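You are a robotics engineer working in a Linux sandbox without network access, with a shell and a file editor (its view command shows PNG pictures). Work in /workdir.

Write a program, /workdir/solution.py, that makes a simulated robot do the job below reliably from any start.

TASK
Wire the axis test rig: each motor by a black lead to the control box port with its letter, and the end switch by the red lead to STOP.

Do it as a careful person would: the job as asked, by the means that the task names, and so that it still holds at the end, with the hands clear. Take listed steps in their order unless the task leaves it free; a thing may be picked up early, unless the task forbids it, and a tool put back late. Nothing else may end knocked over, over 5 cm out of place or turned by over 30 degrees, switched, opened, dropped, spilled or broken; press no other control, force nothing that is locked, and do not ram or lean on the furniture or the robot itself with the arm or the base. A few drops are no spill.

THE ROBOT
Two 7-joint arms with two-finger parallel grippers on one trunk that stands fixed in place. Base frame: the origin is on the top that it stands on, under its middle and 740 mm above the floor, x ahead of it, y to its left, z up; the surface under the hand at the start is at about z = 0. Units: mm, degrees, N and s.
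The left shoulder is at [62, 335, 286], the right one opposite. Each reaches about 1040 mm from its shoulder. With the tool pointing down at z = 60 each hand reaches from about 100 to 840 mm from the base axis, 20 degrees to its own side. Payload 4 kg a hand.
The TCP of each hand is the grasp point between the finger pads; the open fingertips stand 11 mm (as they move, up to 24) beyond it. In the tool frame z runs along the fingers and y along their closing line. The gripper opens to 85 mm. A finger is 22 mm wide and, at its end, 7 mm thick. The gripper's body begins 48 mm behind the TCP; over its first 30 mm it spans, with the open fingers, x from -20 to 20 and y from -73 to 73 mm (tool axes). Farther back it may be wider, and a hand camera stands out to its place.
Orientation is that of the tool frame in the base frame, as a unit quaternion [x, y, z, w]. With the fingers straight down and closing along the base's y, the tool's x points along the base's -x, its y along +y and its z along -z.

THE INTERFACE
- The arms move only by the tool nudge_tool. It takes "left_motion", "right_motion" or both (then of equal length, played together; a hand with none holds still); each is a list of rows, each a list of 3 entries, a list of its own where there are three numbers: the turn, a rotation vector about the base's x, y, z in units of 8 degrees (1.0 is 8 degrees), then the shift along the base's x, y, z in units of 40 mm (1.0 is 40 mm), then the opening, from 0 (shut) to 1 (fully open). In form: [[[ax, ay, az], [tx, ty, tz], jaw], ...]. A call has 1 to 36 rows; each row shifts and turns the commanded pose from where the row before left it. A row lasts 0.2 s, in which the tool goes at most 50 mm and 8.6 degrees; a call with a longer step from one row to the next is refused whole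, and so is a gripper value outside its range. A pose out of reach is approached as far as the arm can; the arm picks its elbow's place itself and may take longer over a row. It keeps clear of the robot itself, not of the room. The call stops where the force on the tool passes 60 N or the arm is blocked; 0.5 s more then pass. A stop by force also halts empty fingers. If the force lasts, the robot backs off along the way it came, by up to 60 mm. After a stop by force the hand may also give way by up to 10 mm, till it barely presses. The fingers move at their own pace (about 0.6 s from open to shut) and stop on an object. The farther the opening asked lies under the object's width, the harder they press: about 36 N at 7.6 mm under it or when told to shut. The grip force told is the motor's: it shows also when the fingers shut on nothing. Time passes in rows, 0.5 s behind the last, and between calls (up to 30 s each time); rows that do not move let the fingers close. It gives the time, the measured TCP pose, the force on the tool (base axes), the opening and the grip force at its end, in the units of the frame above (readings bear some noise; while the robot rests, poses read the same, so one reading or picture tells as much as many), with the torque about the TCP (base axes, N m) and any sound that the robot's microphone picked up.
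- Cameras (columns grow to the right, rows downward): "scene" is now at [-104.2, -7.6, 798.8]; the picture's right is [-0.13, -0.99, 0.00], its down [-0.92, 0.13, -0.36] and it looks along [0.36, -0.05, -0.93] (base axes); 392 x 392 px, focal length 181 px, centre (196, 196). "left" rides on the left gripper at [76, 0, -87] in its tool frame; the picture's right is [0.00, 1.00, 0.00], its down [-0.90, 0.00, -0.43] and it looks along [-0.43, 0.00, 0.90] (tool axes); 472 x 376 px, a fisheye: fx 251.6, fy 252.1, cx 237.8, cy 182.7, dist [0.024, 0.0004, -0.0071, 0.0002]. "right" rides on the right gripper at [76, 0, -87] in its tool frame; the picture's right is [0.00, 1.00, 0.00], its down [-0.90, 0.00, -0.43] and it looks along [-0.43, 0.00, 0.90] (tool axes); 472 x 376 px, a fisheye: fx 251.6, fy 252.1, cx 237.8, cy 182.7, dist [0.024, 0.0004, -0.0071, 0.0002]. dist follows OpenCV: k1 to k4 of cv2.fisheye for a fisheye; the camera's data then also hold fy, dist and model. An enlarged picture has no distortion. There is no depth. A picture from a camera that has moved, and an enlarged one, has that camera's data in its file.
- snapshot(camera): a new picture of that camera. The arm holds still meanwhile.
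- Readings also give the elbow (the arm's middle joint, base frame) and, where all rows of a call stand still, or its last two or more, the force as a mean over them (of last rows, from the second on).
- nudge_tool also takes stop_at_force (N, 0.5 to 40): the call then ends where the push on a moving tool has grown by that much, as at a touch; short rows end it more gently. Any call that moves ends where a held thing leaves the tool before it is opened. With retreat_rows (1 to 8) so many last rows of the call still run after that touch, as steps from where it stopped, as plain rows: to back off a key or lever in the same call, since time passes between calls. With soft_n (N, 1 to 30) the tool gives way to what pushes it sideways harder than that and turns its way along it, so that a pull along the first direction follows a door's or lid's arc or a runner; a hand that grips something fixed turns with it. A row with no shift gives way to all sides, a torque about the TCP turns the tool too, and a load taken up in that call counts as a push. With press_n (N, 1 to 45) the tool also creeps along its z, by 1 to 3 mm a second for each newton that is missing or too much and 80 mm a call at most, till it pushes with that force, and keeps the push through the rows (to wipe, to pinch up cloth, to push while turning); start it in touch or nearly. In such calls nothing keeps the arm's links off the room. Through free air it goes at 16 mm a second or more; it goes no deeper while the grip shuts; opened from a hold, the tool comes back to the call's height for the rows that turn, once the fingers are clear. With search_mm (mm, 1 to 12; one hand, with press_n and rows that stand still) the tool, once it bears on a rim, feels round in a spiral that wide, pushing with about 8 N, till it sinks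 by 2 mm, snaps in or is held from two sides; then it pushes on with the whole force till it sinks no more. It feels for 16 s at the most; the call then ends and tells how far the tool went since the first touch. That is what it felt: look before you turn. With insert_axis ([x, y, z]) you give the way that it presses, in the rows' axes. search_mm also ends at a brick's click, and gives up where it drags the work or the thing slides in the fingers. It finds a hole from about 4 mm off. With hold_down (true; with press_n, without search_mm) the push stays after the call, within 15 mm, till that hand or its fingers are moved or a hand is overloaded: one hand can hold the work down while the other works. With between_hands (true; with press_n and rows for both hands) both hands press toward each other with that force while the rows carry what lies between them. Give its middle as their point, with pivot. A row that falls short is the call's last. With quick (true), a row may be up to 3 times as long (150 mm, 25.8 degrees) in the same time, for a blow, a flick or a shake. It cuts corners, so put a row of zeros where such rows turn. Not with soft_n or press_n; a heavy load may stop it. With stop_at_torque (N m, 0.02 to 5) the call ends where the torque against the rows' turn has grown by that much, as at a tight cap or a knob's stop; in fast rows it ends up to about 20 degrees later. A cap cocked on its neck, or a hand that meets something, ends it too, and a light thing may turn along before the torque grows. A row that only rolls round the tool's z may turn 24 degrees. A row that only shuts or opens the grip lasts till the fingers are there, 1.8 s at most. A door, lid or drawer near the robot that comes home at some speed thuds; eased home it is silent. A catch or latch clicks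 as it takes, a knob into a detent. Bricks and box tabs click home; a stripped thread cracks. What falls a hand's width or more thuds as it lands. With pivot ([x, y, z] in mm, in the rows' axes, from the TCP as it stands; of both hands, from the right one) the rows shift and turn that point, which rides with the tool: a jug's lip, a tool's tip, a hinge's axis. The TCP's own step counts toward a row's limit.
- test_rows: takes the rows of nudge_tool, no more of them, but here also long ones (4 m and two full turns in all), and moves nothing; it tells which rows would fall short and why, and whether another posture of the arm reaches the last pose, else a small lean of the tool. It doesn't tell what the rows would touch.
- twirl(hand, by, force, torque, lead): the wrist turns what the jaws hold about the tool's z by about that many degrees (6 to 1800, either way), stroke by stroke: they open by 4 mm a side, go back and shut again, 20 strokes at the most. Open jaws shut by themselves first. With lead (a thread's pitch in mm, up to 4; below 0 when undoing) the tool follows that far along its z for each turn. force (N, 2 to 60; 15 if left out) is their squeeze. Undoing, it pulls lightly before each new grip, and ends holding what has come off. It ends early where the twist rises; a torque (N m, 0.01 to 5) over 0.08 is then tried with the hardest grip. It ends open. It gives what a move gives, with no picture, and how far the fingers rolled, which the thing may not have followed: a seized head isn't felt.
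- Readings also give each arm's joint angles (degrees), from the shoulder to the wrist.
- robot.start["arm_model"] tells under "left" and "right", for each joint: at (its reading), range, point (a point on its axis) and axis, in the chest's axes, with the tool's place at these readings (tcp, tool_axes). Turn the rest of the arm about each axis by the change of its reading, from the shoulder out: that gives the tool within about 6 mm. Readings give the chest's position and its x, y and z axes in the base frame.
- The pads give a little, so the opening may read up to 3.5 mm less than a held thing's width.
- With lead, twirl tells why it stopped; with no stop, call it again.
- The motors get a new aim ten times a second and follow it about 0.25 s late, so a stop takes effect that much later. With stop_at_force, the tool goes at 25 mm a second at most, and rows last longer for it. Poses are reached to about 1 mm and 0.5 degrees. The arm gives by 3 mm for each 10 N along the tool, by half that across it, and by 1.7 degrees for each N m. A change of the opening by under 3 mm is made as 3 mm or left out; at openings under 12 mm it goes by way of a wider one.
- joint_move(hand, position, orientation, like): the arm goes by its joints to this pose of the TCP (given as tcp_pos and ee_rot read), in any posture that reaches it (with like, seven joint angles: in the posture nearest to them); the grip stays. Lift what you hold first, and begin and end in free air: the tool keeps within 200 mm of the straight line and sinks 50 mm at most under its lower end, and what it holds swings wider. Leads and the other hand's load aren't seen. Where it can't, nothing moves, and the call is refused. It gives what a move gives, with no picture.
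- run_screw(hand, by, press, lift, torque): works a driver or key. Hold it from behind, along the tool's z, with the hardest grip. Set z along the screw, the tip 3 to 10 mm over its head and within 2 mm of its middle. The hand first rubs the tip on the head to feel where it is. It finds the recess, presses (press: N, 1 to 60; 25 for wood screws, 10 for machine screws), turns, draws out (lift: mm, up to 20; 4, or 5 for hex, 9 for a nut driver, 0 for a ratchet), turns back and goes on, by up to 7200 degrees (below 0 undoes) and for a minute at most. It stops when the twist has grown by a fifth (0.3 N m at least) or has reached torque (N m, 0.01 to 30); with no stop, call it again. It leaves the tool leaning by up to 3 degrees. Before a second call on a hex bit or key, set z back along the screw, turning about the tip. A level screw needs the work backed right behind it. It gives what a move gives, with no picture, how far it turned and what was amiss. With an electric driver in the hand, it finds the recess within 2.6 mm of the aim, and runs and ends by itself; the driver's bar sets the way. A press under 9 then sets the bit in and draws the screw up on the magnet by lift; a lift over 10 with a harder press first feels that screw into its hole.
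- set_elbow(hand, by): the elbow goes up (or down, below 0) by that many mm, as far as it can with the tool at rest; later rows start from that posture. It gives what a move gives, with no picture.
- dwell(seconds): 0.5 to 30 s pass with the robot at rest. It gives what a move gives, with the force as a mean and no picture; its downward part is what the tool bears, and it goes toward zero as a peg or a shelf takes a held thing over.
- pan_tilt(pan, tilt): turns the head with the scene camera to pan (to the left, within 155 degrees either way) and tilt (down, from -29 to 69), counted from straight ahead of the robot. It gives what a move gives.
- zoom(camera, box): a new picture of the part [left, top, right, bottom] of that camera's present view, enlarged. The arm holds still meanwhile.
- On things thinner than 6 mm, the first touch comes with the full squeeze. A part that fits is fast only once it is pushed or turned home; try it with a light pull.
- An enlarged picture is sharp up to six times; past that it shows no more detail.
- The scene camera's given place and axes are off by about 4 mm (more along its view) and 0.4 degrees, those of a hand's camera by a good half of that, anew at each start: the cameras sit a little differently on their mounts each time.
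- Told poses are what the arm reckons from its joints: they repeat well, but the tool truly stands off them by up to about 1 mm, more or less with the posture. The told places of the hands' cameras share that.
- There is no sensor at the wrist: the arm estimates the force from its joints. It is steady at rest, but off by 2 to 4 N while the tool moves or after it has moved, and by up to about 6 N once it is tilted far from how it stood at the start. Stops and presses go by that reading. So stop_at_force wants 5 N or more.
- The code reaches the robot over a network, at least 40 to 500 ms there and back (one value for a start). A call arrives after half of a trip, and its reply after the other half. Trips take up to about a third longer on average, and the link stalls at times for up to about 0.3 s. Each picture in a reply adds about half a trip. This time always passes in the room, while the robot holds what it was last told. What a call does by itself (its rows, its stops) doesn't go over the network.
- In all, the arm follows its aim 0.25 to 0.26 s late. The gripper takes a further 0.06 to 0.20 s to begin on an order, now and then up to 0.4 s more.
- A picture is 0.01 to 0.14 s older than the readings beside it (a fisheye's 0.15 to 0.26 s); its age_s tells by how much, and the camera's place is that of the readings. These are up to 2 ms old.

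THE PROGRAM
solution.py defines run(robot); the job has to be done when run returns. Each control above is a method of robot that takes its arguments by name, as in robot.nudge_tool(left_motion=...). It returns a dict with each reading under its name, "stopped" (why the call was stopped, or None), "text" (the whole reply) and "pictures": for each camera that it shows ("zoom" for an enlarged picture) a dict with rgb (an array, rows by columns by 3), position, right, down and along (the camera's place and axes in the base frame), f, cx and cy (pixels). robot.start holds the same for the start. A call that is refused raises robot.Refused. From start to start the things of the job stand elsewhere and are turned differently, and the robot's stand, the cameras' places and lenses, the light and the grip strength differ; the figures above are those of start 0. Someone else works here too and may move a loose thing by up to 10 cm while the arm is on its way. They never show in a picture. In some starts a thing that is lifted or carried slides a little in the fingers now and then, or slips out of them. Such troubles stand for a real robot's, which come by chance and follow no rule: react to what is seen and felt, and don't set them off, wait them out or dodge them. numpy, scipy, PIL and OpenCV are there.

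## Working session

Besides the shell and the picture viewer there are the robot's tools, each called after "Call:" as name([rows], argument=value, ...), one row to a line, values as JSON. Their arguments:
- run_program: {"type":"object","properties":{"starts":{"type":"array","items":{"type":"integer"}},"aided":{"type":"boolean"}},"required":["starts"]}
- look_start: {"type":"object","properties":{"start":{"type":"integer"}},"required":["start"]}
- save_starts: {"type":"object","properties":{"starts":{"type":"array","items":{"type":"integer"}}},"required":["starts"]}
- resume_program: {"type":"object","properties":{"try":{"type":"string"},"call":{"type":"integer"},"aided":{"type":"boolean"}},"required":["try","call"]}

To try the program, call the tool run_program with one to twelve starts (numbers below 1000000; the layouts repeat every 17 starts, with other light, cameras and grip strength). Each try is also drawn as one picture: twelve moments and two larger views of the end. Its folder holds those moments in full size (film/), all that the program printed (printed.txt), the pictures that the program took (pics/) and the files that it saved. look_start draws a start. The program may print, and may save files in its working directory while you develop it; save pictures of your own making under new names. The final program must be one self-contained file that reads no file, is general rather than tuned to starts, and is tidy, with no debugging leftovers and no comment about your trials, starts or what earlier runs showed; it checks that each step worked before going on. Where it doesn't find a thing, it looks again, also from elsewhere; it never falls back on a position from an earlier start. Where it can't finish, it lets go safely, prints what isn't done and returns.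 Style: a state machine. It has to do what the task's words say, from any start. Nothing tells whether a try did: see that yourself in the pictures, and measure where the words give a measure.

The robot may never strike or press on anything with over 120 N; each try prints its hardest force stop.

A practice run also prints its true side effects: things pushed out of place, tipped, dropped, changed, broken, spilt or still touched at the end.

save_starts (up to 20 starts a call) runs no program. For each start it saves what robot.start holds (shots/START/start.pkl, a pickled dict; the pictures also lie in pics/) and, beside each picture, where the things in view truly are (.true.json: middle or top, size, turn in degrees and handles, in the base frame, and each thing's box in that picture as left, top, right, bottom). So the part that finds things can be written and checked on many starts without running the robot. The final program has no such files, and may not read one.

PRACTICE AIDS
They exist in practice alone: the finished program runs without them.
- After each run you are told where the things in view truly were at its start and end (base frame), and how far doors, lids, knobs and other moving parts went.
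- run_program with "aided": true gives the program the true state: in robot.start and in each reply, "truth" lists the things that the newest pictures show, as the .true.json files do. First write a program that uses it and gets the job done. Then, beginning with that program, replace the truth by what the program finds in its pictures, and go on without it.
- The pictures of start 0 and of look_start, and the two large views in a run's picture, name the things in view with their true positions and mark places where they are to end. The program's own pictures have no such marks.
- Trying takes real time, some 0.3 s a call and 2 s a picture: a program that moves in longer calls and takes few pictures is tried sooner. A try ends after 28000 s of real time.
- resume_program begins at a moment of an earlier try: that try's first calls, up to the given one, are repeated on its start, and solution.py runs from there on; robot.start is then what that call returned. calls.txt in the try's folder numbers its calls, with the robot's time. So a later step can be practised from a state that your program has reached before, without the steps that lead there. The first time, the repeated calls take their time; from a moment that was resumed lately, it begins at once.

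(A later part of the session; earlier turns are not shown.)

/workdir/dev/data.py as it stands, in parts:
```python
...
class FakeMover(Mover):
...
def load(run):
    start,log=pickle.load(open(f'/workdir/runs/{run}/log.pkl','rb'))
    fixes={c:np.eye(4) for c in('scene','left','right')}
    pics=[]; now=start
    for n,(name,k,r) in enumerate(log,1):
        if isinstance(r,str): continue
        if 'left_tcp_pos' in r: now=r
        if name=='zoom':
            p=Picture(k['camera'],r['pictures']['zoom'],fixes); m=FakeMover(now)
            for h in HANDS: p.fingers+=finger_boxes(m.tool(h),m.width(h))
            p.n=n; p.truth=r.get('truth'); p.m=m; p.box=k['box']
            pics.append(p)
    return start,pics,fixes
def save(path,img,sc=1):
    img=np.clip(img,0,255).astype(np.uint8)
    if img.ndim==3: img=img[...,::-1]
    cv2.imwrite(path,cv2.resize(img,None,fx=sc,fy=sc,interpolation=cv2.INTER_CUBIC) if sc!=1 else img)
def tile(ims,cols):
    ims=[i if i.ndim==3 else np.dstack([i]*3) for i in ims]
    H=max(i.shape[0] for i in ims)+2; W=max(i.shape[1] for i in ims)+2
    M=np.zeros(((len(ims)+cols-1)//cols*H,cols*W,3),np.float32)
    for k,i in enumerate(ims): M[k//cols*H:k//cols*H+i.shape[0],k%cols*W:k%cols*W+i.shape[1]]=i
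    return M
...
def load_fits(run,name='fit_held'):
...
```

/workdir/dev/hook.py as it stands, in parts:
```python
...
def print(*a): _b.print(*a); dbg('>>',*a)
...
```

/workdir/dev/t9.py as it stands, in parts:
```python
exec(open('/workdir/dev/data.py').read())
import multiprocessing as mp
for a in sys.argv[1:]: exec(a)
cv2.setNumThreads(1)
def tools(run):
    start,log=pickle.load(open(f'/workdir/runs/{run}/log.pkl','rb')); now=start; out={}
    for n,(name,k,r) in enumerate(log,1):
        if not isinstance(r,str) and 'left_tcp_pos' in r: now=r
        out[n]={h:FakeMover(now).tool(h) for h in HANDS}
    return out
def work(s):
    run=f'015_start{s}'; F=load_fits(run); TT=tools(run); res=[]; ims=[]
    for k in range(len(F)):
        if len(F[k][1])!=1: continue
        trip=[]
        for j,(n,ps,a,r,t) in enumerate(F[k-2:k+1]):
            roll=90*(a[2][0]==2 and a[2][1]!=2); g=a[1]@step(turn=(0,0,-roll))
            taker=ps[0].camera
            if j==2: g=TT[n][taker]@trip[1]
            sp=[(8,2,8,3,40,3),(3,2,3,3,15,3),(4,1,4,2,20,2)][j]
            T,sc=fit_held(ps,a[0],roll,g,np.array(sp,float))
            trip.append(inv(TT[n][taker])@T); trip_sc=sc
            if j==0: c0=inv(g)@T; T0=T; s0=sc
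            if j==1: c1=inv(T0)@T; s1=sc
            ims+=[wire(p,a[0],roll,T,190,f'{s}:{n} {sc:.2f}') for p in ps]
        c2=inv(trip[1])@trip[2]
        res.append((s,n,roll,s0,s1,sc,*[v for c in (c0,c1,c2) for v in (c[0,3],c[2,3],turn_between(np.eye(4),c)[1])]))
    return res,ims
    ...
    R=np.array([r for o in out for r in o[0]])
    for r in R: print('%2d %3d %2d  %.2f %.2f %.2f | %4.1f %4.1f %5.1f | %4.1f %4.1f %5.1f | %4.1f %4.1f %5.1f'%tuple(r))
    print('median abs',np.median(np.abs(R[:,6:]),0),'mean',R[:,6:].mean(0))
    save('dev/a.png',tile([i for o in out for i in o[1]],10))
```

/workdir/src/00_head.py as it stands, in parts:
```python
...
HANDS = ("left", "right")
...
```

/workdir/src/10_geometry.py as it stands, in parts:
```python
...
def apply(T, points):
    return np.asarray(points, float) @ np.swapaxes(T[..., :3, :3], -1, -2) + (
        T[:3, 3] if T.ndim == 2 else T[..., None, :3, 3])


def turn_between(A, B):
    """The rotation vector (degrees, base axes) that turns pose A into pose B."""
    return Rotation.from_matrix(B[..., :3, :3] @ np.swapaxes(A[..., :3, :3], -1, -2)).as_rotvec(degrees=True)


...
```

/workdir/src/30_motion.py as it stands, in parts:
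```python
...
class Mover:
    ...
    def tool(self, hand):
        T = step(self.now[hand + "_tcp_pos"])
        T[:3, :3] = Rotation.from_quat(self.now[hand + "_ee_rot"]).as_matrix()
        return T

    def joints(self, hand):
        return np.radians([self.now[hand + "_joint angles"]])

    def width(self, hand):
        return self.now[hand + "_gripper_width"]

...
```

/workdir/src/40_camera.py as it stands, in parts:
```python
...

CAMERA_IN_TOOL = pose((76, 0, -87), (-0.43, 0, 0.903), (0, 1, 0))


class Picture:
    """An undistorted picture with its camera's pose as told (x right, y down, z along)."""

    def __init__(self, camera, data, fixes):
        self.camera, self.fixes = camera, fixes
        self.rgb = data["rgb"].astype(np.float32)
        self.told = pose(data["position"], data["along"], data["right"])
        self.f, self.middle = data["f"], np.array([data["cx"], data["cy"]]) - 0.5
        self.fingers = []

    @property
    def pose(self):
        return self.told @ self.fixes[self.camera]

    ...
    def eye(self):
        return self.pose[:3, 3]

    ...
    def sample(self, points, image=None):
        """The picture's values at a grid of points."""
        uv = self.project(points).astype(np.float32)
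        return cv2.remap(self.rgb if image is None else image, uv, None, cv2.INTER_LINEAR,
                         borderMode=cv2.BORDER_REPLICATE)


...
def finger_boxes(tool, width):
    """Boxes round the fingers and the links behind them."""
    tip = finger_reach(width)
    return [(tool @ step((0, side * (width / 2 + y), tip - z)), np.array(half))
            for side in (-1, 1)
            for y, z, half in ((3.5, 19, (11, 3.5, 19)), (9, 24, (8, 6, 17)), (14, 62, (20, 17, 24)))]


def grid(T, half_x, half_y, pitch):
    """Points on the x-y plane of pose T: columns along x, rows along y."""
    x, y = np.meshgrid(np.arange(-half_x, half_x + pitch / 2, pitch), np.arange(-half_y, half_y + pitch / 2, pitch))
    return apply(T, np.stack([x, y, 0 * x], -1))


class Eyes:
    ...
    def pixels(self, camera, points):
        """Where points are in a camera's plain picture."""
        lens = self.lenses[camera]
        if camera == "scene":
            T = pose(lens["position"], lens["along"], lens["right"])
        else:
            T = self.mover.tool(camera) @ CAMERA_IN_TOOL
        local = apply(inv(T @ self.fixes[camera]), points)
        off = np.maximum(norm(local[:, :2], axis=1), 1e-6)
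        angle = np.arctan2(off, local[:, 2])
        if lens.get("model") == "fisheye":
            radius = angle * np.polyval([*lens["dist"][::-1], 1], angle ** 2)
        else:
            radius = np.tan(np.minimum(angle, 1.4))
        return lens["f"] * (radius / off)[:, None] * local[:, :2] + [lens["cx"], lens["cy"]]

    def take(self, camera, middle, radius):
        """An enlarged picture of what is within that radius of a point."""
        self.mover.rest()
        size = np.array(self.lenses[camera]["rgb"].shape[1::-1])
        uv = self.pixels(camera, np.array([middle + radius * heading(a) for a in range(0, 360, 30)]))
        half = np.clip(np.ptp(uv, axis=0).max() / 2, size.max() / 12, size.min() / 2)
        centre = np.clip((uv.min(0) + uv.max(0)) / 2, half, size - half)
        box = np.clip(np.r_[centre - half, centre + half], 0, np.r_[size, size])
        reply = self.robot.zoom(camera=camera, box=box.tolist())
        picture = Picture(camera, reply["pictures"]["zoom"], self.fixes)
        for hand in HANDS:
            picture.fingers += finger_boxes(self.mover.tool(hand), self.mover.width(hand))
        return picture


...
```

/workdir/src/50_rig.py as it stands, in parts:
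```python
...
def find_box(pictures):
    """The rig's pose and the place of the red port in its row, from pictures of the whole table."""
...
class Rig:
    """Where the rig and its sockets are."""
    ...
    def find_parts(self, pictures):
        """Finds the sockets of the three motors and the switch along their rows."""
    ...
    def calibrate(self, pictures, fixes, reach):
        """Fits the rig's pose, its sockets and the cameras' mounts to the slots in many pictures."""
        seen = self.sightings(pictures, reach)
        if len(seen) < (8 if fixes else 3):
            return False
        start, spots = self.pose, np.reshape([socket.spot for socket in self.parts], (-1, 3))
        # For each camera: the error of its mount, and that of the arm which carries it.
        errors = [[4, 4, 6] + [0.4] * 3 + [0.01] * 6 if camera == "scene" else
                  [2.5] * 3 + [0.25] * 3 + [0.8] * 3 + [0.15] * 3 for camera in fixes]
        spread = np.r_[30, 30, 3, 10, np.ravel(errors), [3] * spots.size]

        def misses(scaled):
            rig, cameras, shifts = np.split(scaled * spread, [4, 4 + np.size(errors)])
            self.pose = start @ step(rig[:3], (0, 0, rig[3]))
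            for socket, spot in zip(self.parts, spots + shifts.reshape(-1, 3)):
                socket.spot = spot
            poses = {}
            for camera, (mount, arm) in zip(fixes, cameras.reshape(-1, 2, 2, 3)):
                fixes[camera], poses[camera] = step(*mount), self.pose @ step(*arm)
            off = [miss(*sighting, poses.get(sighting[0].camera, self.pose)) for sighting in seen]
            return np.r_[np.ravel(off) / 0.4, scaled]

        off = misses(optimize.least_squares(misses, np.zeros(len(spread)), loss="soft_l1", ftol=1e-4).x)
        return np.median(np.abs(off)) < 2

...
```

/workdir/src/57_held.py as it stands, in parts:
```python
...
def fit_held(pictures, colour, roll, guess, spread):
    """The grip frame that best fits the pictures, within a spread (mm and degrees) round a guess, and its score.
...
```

View /workdir/dev/a.png

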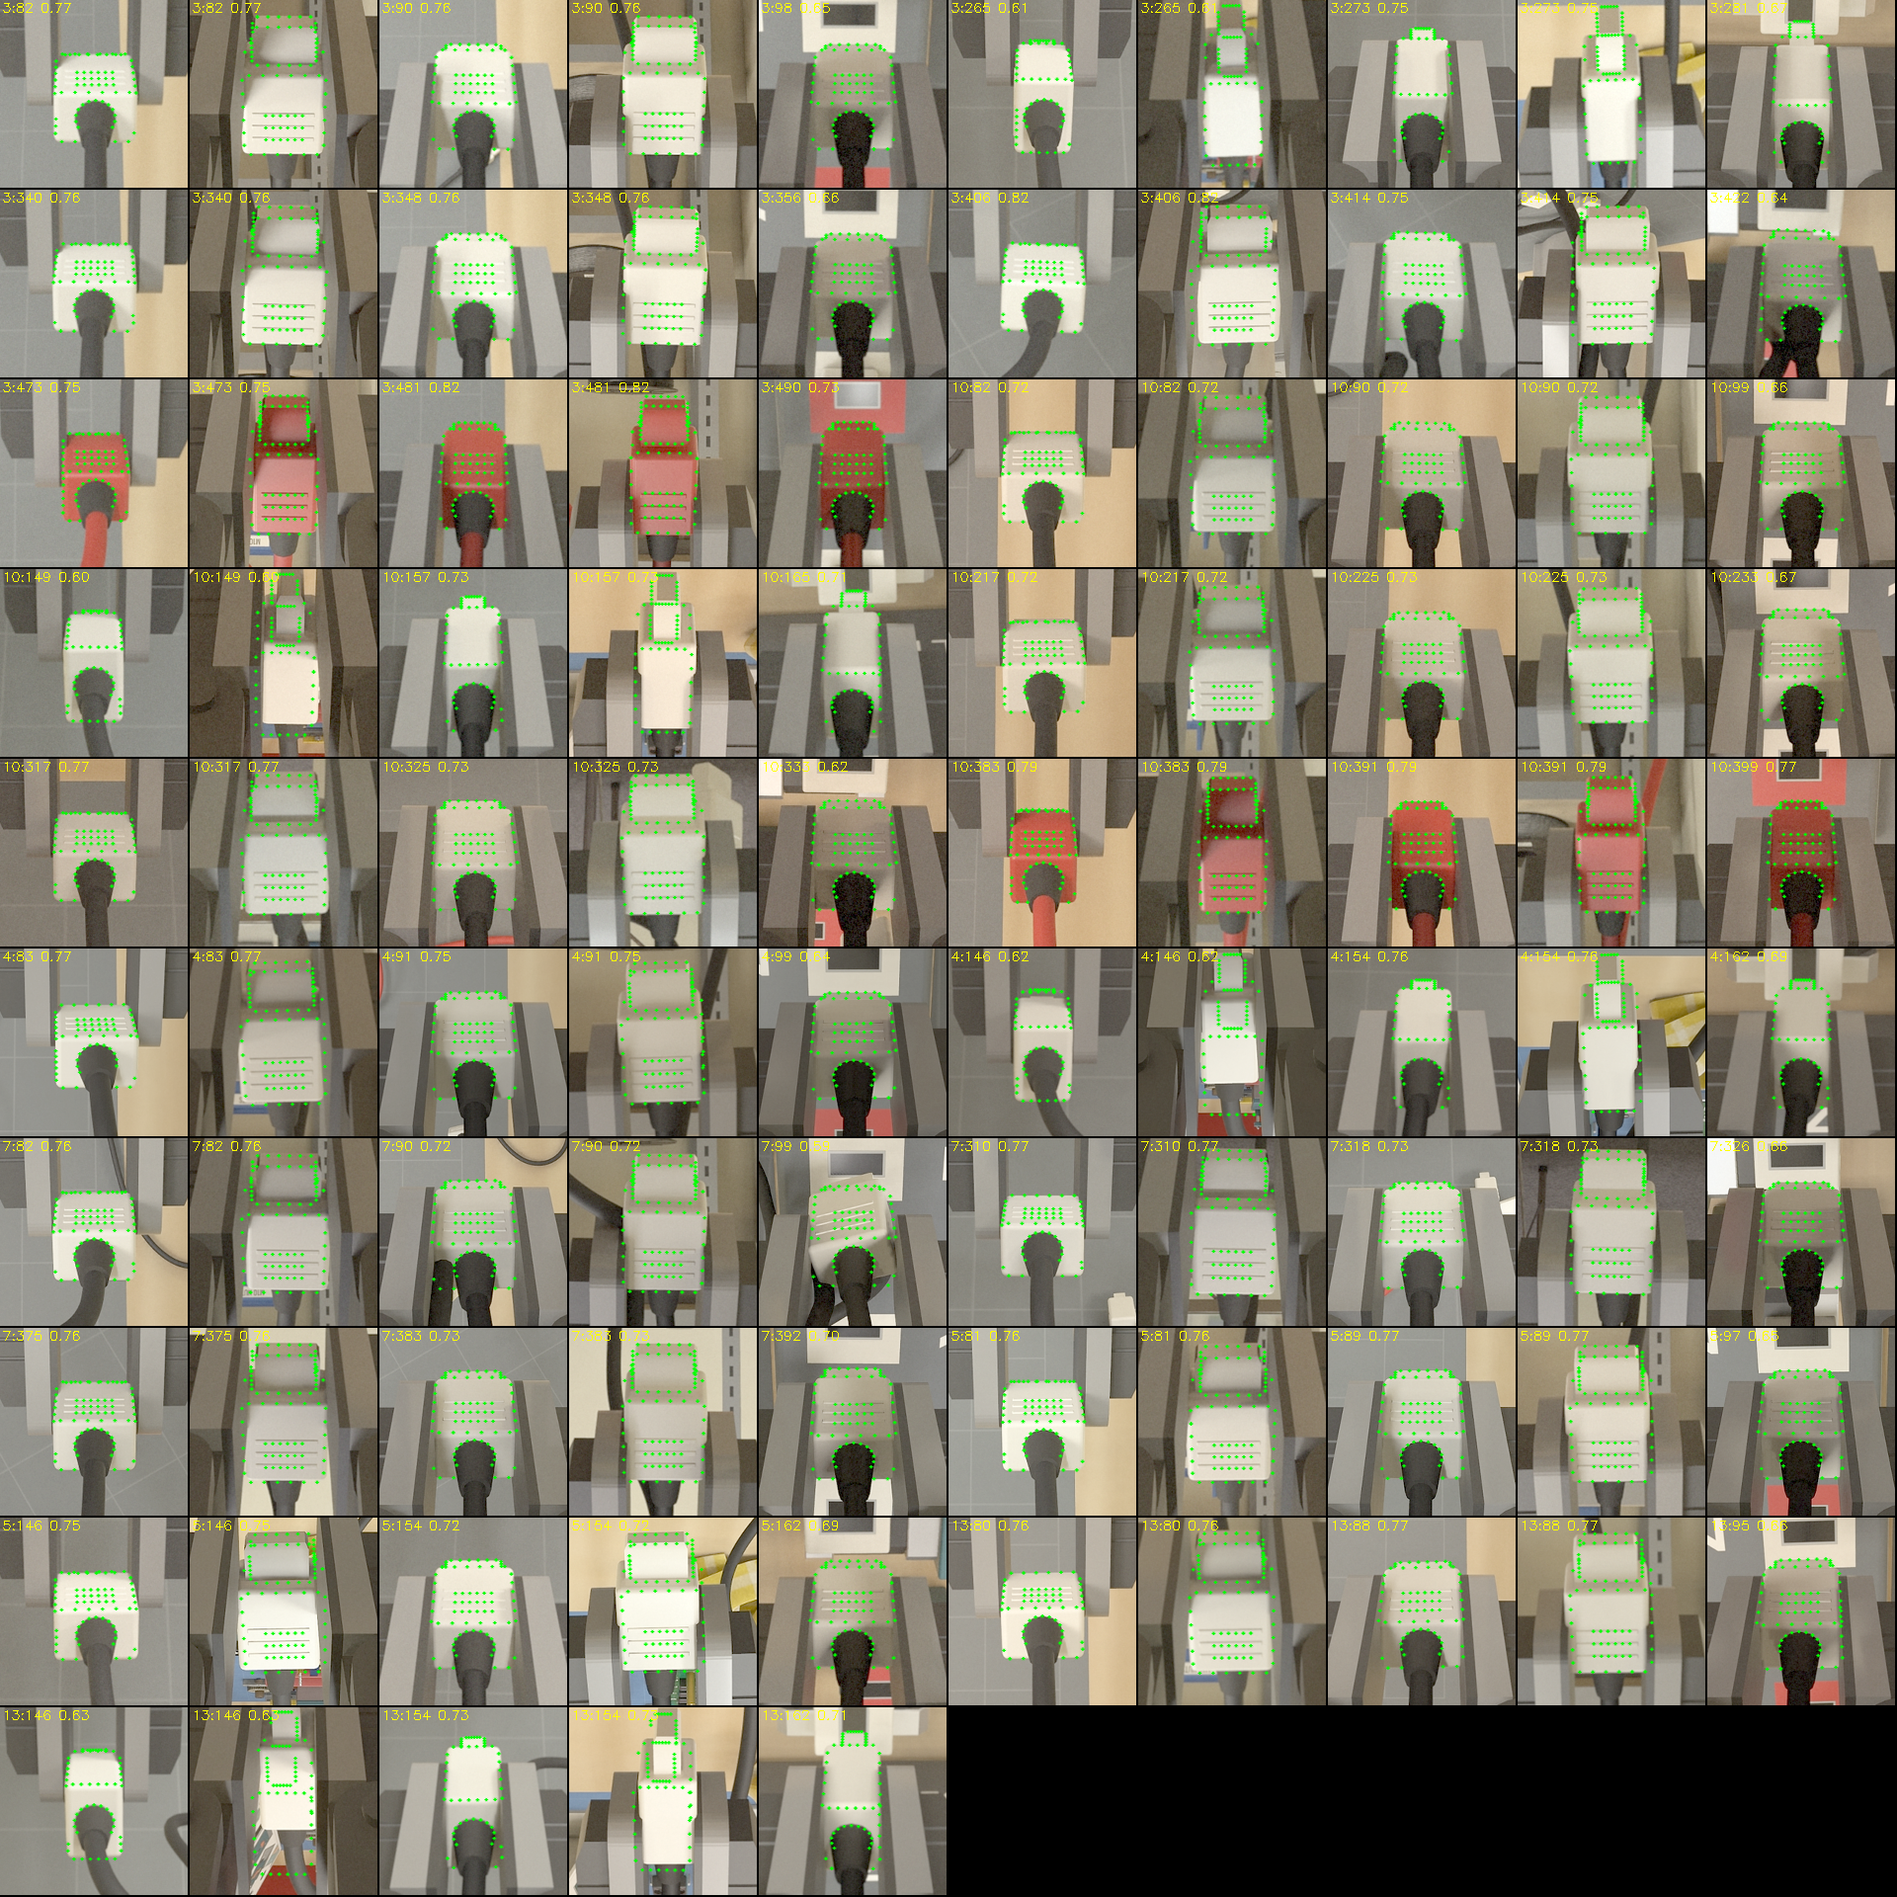

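```bash
cd /workdir; cat > dev/t10.py <<'E'
exec(open('/workdir/dev/data.py').read())
exec(open('/workdir/dev/t9.py').read().split('def work')[0].split('cv2.setNumThreads(1)')[1])
ims=[]
for s in (3,10,4,13,5):
    run=f'015_start{s}'; F=load_fits(run); TT=tools(run)
    for k in range(len(F)):
        if len(F[k][1])!=1: continue
        pair=[]
        for n,ps,a,r,t in F[k-1:k+1]:
            p=ps[0]; T=TT[n][p.camera]@pose((0,0,22),(-.57,0,.82),(0,1,0))
            im=p.sample(grid(T,11,20,0.08)); im=np.sqrt(im/im.max())*255
            pair.append(im)
        w=pair[0].shape[1]//2
        ims.append(np.concatenate([pair[0][:,:w],pair[1][:,w:]],1).copy()); cv2.putText(ims[-1],f'{s}:{n}',(2,14),0,.5,(255,255,0),1)
save('dev/a.png',tile(ims[:14],7))
E
python dev/t10.py
```

```text
(no output)
```

View /workdir/dev/a.png

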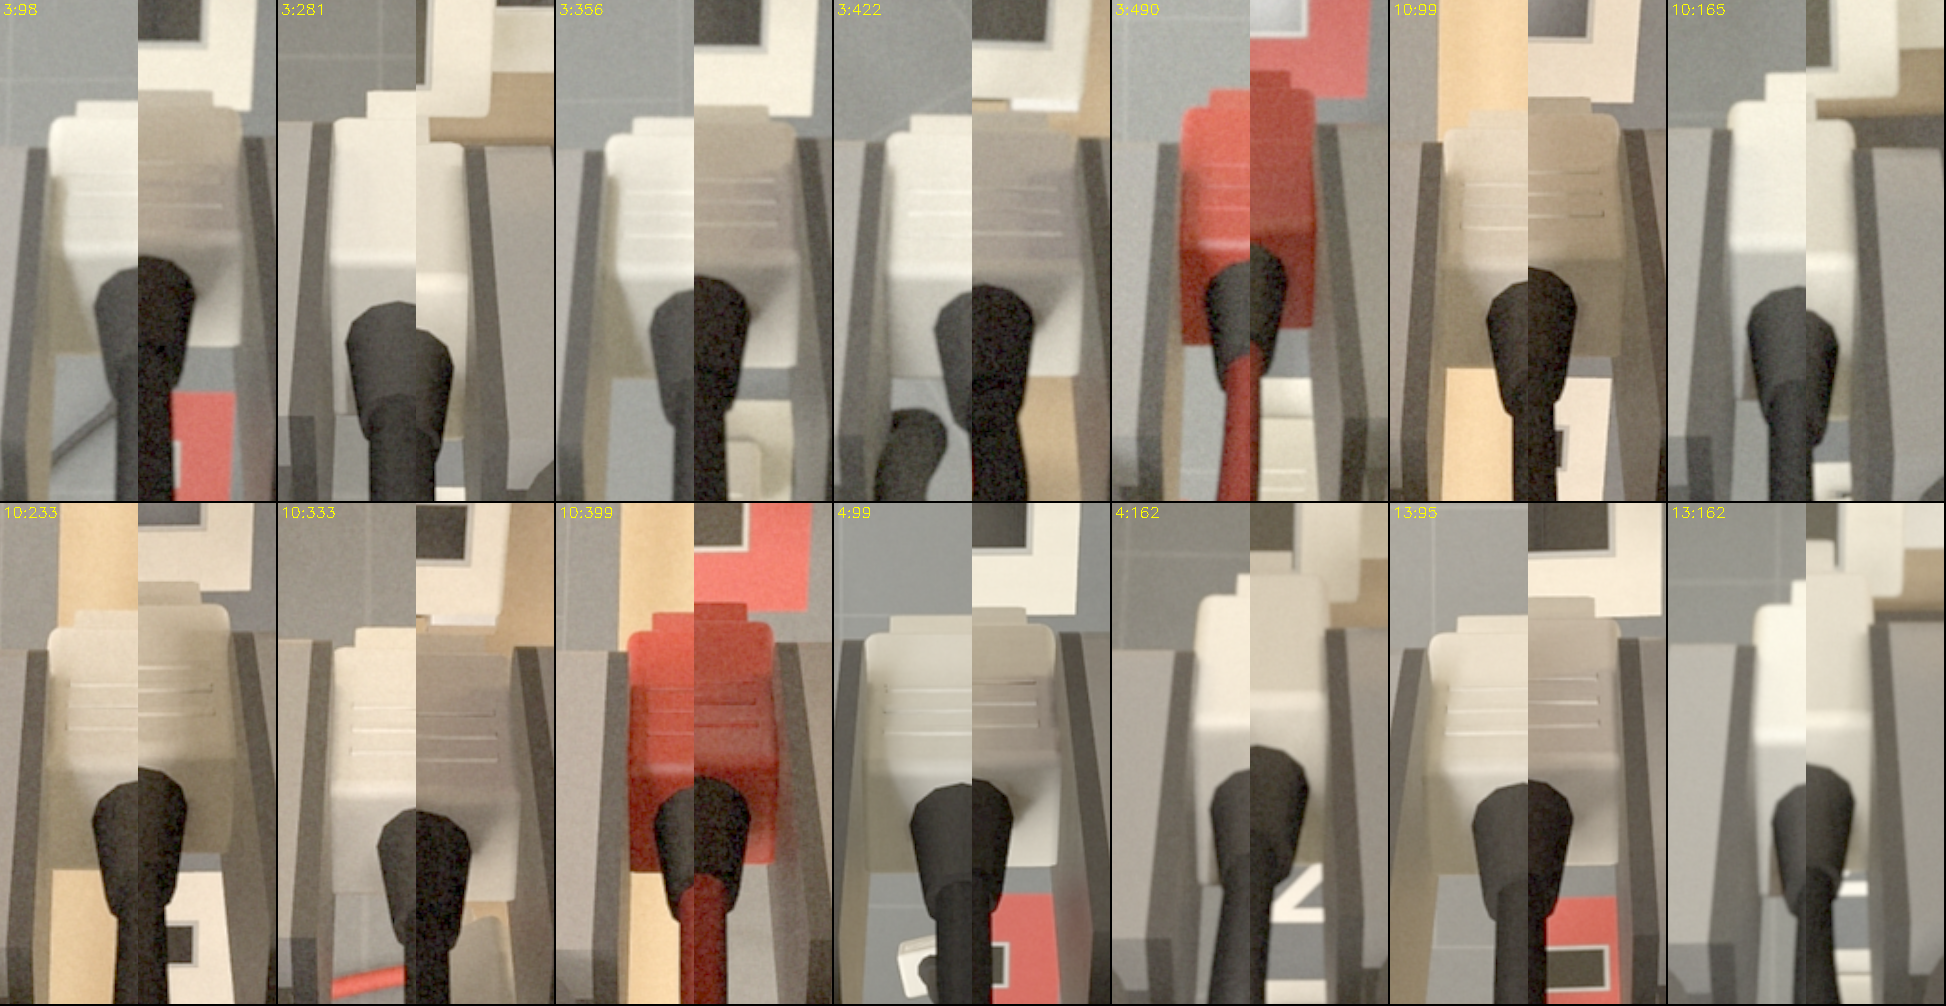

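```bash
cd /workdir; cat > dev/t11.py <<'E'
exec(open('/workdir/dev/data.py').read())
for s in (3,4):
    start,pics,fixes=load(f'015_start{s}')
    for p in pics:
        if p.camera=='left':
            c=inv(p.m.tool('left'))@p.told
            print(s,p.n,c[:3,3],turn_between(CAMERA_IN_TOOL,c),round(p.f),np.round(p.box),p.middle,p.m.width('left')) if p.n in range(140,165) or p.n in range(260,285) else None
E
python dev/t11.py; grep -n -B3 -A3 '#28[01] ' runs/015_start3/debug.txt | cut -c1-200
```

```text
3 264 [ 76.49  -1.48 -86.13] [-0.06 -0.06 -0.03] 1239 [193. 132. 287. 226.] [222.6 253. ] 37.7
3 272 [ 76.22  -1.56 -86.26] [-0.02  0.03  0.05] 843 [173. 161. 303. 291.] [234.7  75.3] 11.3
3 281 [ 74.51  -1.35 -87.11] [-0.01 -0.01 -0.  ] 862 [170. 150. 298. 279.] [249.6 115.7] 10.8
3 282 [ 74.51  -1.35 -87.11] [-0.01 -0.01 -0.  ] 959 [176. 124. 295. 244.] [245.6 229.9] 10.8
4 145 [ 75.42   1.22 -87.83] [ 0.13 -0.02  0.02] 1263 [190. 131. 282. 223.] [244.3 265.3] 37.5
4 153 [ 74.92   1.3  -88.04] [ 0.09  0.05 -0.06] 889 [173. 156. 298. 281.] [244.8  96.6] 11.2
4 162 [ 76.57   1.05 -86.92] [ 0.07 -0.04  0.01] 903 [174. 145. 299. 269.] [240.3 141.3] 10.8
4 163 [ 76.57   1.05 -86.92] [ 0.07 -0.04  0.01] 988 [178. 121. 294. 237.] [242.9 251.7] 10.8
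392-  #278 test left every row is in reach
393-  #279 nudge l  t377.5 p[182.6, 0.1, 128.3] F[1.2, 3.7, 1.7] w10.8 q[55, 23, -19, 118, 11, 41, 92] 
394-STATE aim_plug
395:  #280 dwell r  t378.6 p[380.3, -499.8, 339.7] F[-0.1, 2.3, 1.4] w85.2 q[-6, 7, 26, 93, -4, 80, -103] 
396:  #281 zoom left
397-FIT held ('left',) 0.579031178648556 [ 0.   0.7 -0.2] [4.4 1.1 2. ]
398-  #282 zoom left
399-SLOT [-0.1 -0.5 -0. ]
```

```bash
cd /workdir; cat > dev/t11.py <<'E'
exec(open('/workdir/dev/data.py').read())
for s in (3,10,7):
    start,pics,fixes=load(f'015_start{s}')
    for h in HANDS:
        P=[p for p in pics if p.camera==h]
        A=np.concatenate([np.c_[p.m.tool(h)[:3,:3],np.eye(3)] for p in P]); b=np.concatenate([p.told[:3,3]-p.m.tool(h)[:3,3] for p in P])
        x=np.linalg.lstsq(A,b,rcond=None)[0]; r=(b-A@x).reshape(-1,3)
        x0=np.linalg.lstsq(A[:,:3],b,rcond=None)[0]; r0=(b-A[:,:3]@x0).reshape(-1,3)
        print(s,h,len(P),'mount',x[:3],'base',x[3:],'res',r.std(0),np.abs(r).max(0),' without',r0.std(0))
        if s==3 and h=='left':
            for p,q in list(zip(P,r))[:22:2]: print('    ',p.n,q,np.degrees(p.m.joints(h)).round())
E
python dev/t11.py
```

```text
3 left 29 mount [ 75.72  -0.02 -87.14] base [ 1.35 -1.13 -0.05] res [0.16 0.17 0.15] [0.36 0.38 0.32]  without [0.54 0.44 0.19]
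     15 [-0.01 -0.05 -0.01] [[ 37.  43. -50.  88.  26.  83. 153.]]
     25 [ 0.01  0.06 -0.1 ] [[  1.  15. -70. 125.  17.  46.   9.]]
     60 [-0.06 -0.34 -0.08] [[  36.   32.    4.  107.   -3.   41. -131.]]
     69 [ 0.34  0.13 -0.02] [[  36.   32.    4.  106.   -3.   41. -132.]]
     90 [-0.04  0.32 -0.1 ] [[  13.   22.    2.   64.  -35.   87. -102.]]
     272 [ 0.21  0.14 -0.06] [[  9.  24. -21. 124. -84.  37. 136.]]
     282 [ 0.   -0.06  0.  ] [[ 55.  23. -19. 118.  11.  42.  92.]]
     317 [-0.21 -0.1   0.09] [[ 46.  42.  36.  95. -29.  53. -29.]]
     327 [-0.13  0.08 -0.29] [[ 19.  39.  -8.  93.   6.  49. -62.]]
     348 [-0.04 -0.14 -0.05] [[   9.   22.   -5.   64.  -32.   85. -103.]]
     388 [ 0.07 -0.14 -0.32] [[ 25.  37. -24.  97.  18.  50. -36.]]
3 right 45 mount [ 75.68  -0.02 -86.89] base [ 0.87 -0.48 -0.93] res [0.15 0.15 0.18] [0.39 0.45 0.36]  without [0.31 0.4  0.24]
10 left 37 mount [ 75.61   0.02 -87.14] base [ 0.3  -1.07 -0.05] res [0.2  0.17 0.16] [0.56 0.42 0.42]  without [0.24 0.23 0.19]
10 right 31 mount [ 75.68  -0.01 -87.07] base [ 0.29 -0.57 -0.8 ] res [0.17 0.17 0.16] [0.4  0.45 0.29]  without [0.26 0.25 0.19]
7 left 35 mount [ 75.68   0.01 -87.09] base [0.97 1.07 0.03] res [0.15 0.15 0.15] [0.31 0.28 0.36]  without [0.31 0.27 0.25]
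7 right 33 mount [ 75.76   0.06 -87.15] base [ 0.48  0.79 -1.1 ] res [0.15 0.21 0.16] [0.36 0.47 0.35]  without [0.32 0.34 0.2 ]
```

```bash
cd /workdir; python - <<'E'
def sub(f,a,b):
    s=open(f).read(); assert s.count(a)==1,(f,a,s.count(a)); open(f,'w').write(s.replace(a,b))
f='src/40_camera.py'
sub(f,'pose((76, 0, -87), (-0.43, 0, 0.903), (0, 1, 0))','pose((75.7, 0, -87.1), (-0.43, 0, 0.903), (0, 1, 0))')
sub(f,'''    """An undistorted picture with its camera's pose as told (x right, y down, z along)."""

    def __init__(self, camera, data, fixes):
''','''    """An undistorted picture with its camera's pose (x right, y down, z along)."""

    def __init__(self, camera, data, fixes, mover):
''')
sub(f,'''        self.told = pose(data["position"], data["along"], data["right"])
''','''        self.told = camera_pose(camera, data, mover)
''')
sub(f,'''        self.fingers = []
''','''        self.fingers = [box for hand in HANDS for box in finger_boxes(mover.tool(hand), mover.width(hand))]
''')
sub(f,'''class Picture:''','''def camera_pose(camera, data, mover):
    """A hand's camera is placed by its tool, so that the two always agree."""
    if camera in HANDS:
        return mover.tool(camera) @ CAMERA_IN_TOOL
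    return pose(data["position"], data["along"], data["right"])


class Picture:''')
sub(f,'''        if camera == "scene":
            T = pose(lens["position"], lens["along"], lens["right"])
        else:
            T = self.mover.tool(camera) @ CAMERA_IN_TOOL
        local = apply(inv(T @ self.fixes[camera]), points)
''','''        local = apply(inv(camera_pose(camera, lens, self.mover) @ self.fixes[camera]), points)
''')
sub(f,'''        picture = Picture(camera, reply["pictures"]["zoom"], self.fixes)
        for hand in HANDS:
            picture.fingers += finger_boxes(self.mover.tool(hand), self.mover.width(hand))
        return picture
''','''        return Picture(camera, reply["pictures"]["zoom"], self.fixes, self.mover)
''')
sub('dev/data.py','''            p=Picture(k['camera'],r['pictures']['zoom'],fixes); m=FakeMover(now)
            for h in HANDS: p.fingers+=finger_boxes(m.tool(h),m.width(h))
''','''            m=FakeMover(now); p=Picture(k['camera'],r['pictures']['zoom'],fixes,m); p.raw=r['pictures']['zoom']
''')
sub('src/50_rig.py','''        off = misses(optimize.least_squares(misses, np.zeros(len(spread)), loss="soft_l1", ftol=1e-4).x)
''','''        self.x = optimize.least_squares(misses, np.zeros(len(spread)), loss="soft_l1", ftol=1e-4).x
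        off = self.off = misses(self.x); self.x = self.x * spread; self.off=off[:2*len(seen)]*0.4
''')
E
cat >> dev/data.py <<'E'
def calibrated(run):
    start,pics,fixes=load(run)
    T,k=find_box(pics[:6]); rig=Rig(T,k); P=[pics[6]]
    for p in pics[7:]:
        if p.camera=='scene': break
        P.append(p)
    ok=rig.calibrate(P,fixes,18) and rig.find_parts(P) and rig.calibrate(P,fixes,4)
    return start,pics,fixes,rig,ok
E
cat > dev/t12.py <<'E'
exec(open('/workdir/dev/data.py').read())
for s in (3,10,7,4,5,13):
    start,pics,fixes,rig,ok=calibrated(f'015_start{s}')
    print(s,ok,'rms',rig.off.std().round(2),'axes',np.mean([turn_between(p.told,pose(p.raw['position'],p.raw['along'],p.raw['right']))@p.told[:3,:3] for p in pics if p.camera!='scene'],0),rig.pose[:3,3])
    for c,v in zip(fixes,rig.x[4:40].reshape(3,12)):
        if c!='scene': print('    ',c,v)
    pickle.dump((fixes,rig.pose),open(f'dev/fix_015_{s}.pkl','wb'))
E
python dev/t12.py
```

```text
3 True rms 0.16 axes [-0.02  0.01 -0.  ] [197.38  37.49   0.28]
     left [ 0.23  0.28  1.79 -0.02 -0.12 -0.25  0.23 -0.64  0.03  0.   -0.04 -0.01]
     right [-1.33 -0.61 -1.4  -0.05 -0.14 -0.02 -0.22  0.61  0.07  0.    0.04  0.02]
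10 True rms 0.15 axes [-0.01 -0.01  0.02] [172.53  19.42   0.35]
     left [ 0.02 -1.94  1.61  0.2   0.09  0.09 -0.09  0.33  0.11  0.    0.01  0.  ]
     right [-2.75 -1.8  -1.43  0.    0.02 -0.06  0.14 -0.38 -0.19  0.01  0.   -0.01]
7 True rms 0.13 axes [-0.02 -0.06  0.06] [178.6   51.59   0.23]
     left [ 1.    1.38  1.07  0.03  0.16  0.01  0.2  -0.02 -0.01  0.01 -0.05 -0.  ]
     right [-0.87  0.39  1.62  0.05 -0.07  0.05 -0.21  0.03 -0.   -0.02 -0.03  0.03]
4 True rms 0.13 axes [-0.04  0.03 -0.07] [180.53   5.35   1.09]
     left [ 1.23  1.96 -1.75 -0.07  0.16 -0.05  0.09  0.12  0.43  0.02 -0.04 -0.02]
     right [-0.82 -0.21  3.1  -0.12 -0.08  0.02 -0.11 -0.11 -0.47 -0.04 -0.04  0.04]
5 True rms 0.19 axes [-0.02 -0.01  0.05] [189.98  51.07   0.57]
     left [-0.33 -2.53  1.19 -0.04  0.1  -0.1   0.54 -0.02  0.17  0.   -0.    0.  ]
     right [ 0.05 -0.9   1.72 -0.11  0.05 -0.03 -0.53  0.12 -0.2  -0.02  0.01  0.04]
13 True rms 0.23 axes [-0.01 -0.01  0.  ] [202.99  81.37   0.2 ]
     left [ 1.13 -0.09  2.76  0.08  0.01 -0.16 -0.14  0.2   0.04 -0.01  0.01 -0.03]
     right [ 4.32  0.25  3.61  0.13 -0.29 -0.09  0.14 -0.15  0.07  0.01 -0.06  0.08]
```

```bash
cd /workdir; python - <<'E'
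s=open('dev/t9.py').read()
s=s.replace("            taker=ps[0].camera\n","            taker=ps[0].camera\n            for p in ps: p.told=TT[n][p.camera]@CAMERA_IN_TOOL@fx[p.camera]\n")
s=s.replace("res=[]; ims=[]","res=[]; ims=[]; fx=pickle.load(open(f'dev/fix_015_{s}.pkl','rb'))[0]")
s=s.replace("            if j==1: c1=inv(T0)@T; s1=sc\n","            if j==0: first=(ps,a[0],roll)\n            if j==1: c1=inv(T0)@T; s1=sc; sb=fit_held(*first,T,np.array((1.5,1.5,1.5,2,4,2)))[1]\n")
s=s.replace("res.append((s,n,roll,s0,s1,sc,","res.append((s,n,roll,s0,sb,s1,sc,").replace("%2d  %.2f %.2f %.2f","%2d  %.2f(%.2f) %.2f %.2f").replace("R[:,6:]","R[:,7:]")
s=s.replace("            ims+=[","            if roll: ims+=[").replace("190,f","330,f").replace("o[1]],10)","o[1]],5)")
open('dev/t9.py','w').write(s)
E
time OMP_NUM_THREADS=1 python dev/t9.py
```

```text
 3  98  0  0.76(0.77) 0.76 0.64 | -0.5  1.3   0.3 |  0.1  0.2  -0.0 |  0.5 -0.9  -0.1
 3 281 90  0.63(0.60) 0.75 0.65 | -2.9 -2.5  -1.1 | -0.4 -0.3  -0.4 |  0.1 -0.1   0.1
 3 356  0  0.76(0.76) 0.76 0.66 |  0.5 -1.3   1.2 |  1.0  0.3  -0.2 |  0.8 -1.5  -0.3
 3 422  0  0.82(0.82) 0.75 0.63 |  0.1 -1.5   0.4 |  0.4  0.6   0.0 |  2.1 -1.7   2.5
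 3 490  0  0.76(0.76) 0.82 0.73 | -0.1  1.9   0.3 |  0.1 -0.1   0.6 | -0.5  0.7   0.4
10  99  0  0.72(0.72) 0.72 0.67 | -0.3  0.6   1.5 | -0.6  0.2   0.7 | -0.0 -0.1  -0.2
10 165 90  0.61(0.60) 0.73 0.66 | -0.5 -2.9  -2.0 | -0.8  1.6  -0.0 | -0.2  0.1   0.2
10 233  0  0.71(0.71) 0.72 0.67 |  0.5 -0.1   2.2 |  0.2  0.6   1.2 |  0.4  0.3   2.6
10 333  0  0.77(0.77) 0.73 0.62 | -0.6 -1.8  -0.2 | -0.9  0.9  -0.1 | -0.1 -0.0  -0.0
10 399  0  0.78(0.78) 0.79 0.77 | -0.2  1.5   3.0 |  0.0 -0.1   0.0 |  0.4 -0.5   0.2
 4  99  0  0.77(0.76) 0.74 0.64 | -0.8 -1.1  -4.0 | -0.1  1.0   0.5 |  1.0 -1.5  -0.3
 4 162 90  0.62(0.61) 0.76 0.69 |  1.8 -4.6  -8.7 |  0.7  6.2   6.2 |  0.1 -0.2   0.1
 7  99  0  0.77(0.77) 0.72 0.58 | -0.4 -1.2   1.5 |  0.1  1.5  -0.2 |  1.9 -0.4 -13.0
 7 326  0  0.77(0.77) 0.73 0.66 | -1.1 -1.1  -5.6 | -0.1  0.4   0.3 |  0.6 -1.1  -0.1
 7 392  0  0.68(0.76) 0.73 0.70 | -3.0 -3.8 -14.4 |  5.1  4.4  15.1 |  1.1 -0.5   2.6
 5  97  0  0.75(0.74) 0.77 0.64 |  0.8 -0.8   2.2 |  0.1  0.6   0.2 |  1.2 -1.9  -0.5
 5 162  0  0.76(0.76) 0.73 0.69 |  0.6  0.6   0.2 | -0.3  0.4  -0.3 |  0.9 -1.5  -0.6
13  95  0  0.76(0.76) 0.77 0.63 | -0.2  0.0   0.3 |  0.0  0.7  -0.8 |  1.2 -1.1   2.1
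13 162 90  0.62(0.60) 0.73 0.70 |  2.3 -7.1  -1.6 | -2.3  7.9   0.8 |  0.3  2.2   6.0
median abs [0.51 1.32 1.52 0.3  0.61 0.3  0.5  0.75 0.33] mean [-0.21 -1.26 -1.29  0.12  1.43  1.24  0.63 -0.5   0.09]
real	1m20.259s
user	2m24.772s
sys	0m0.954s
```

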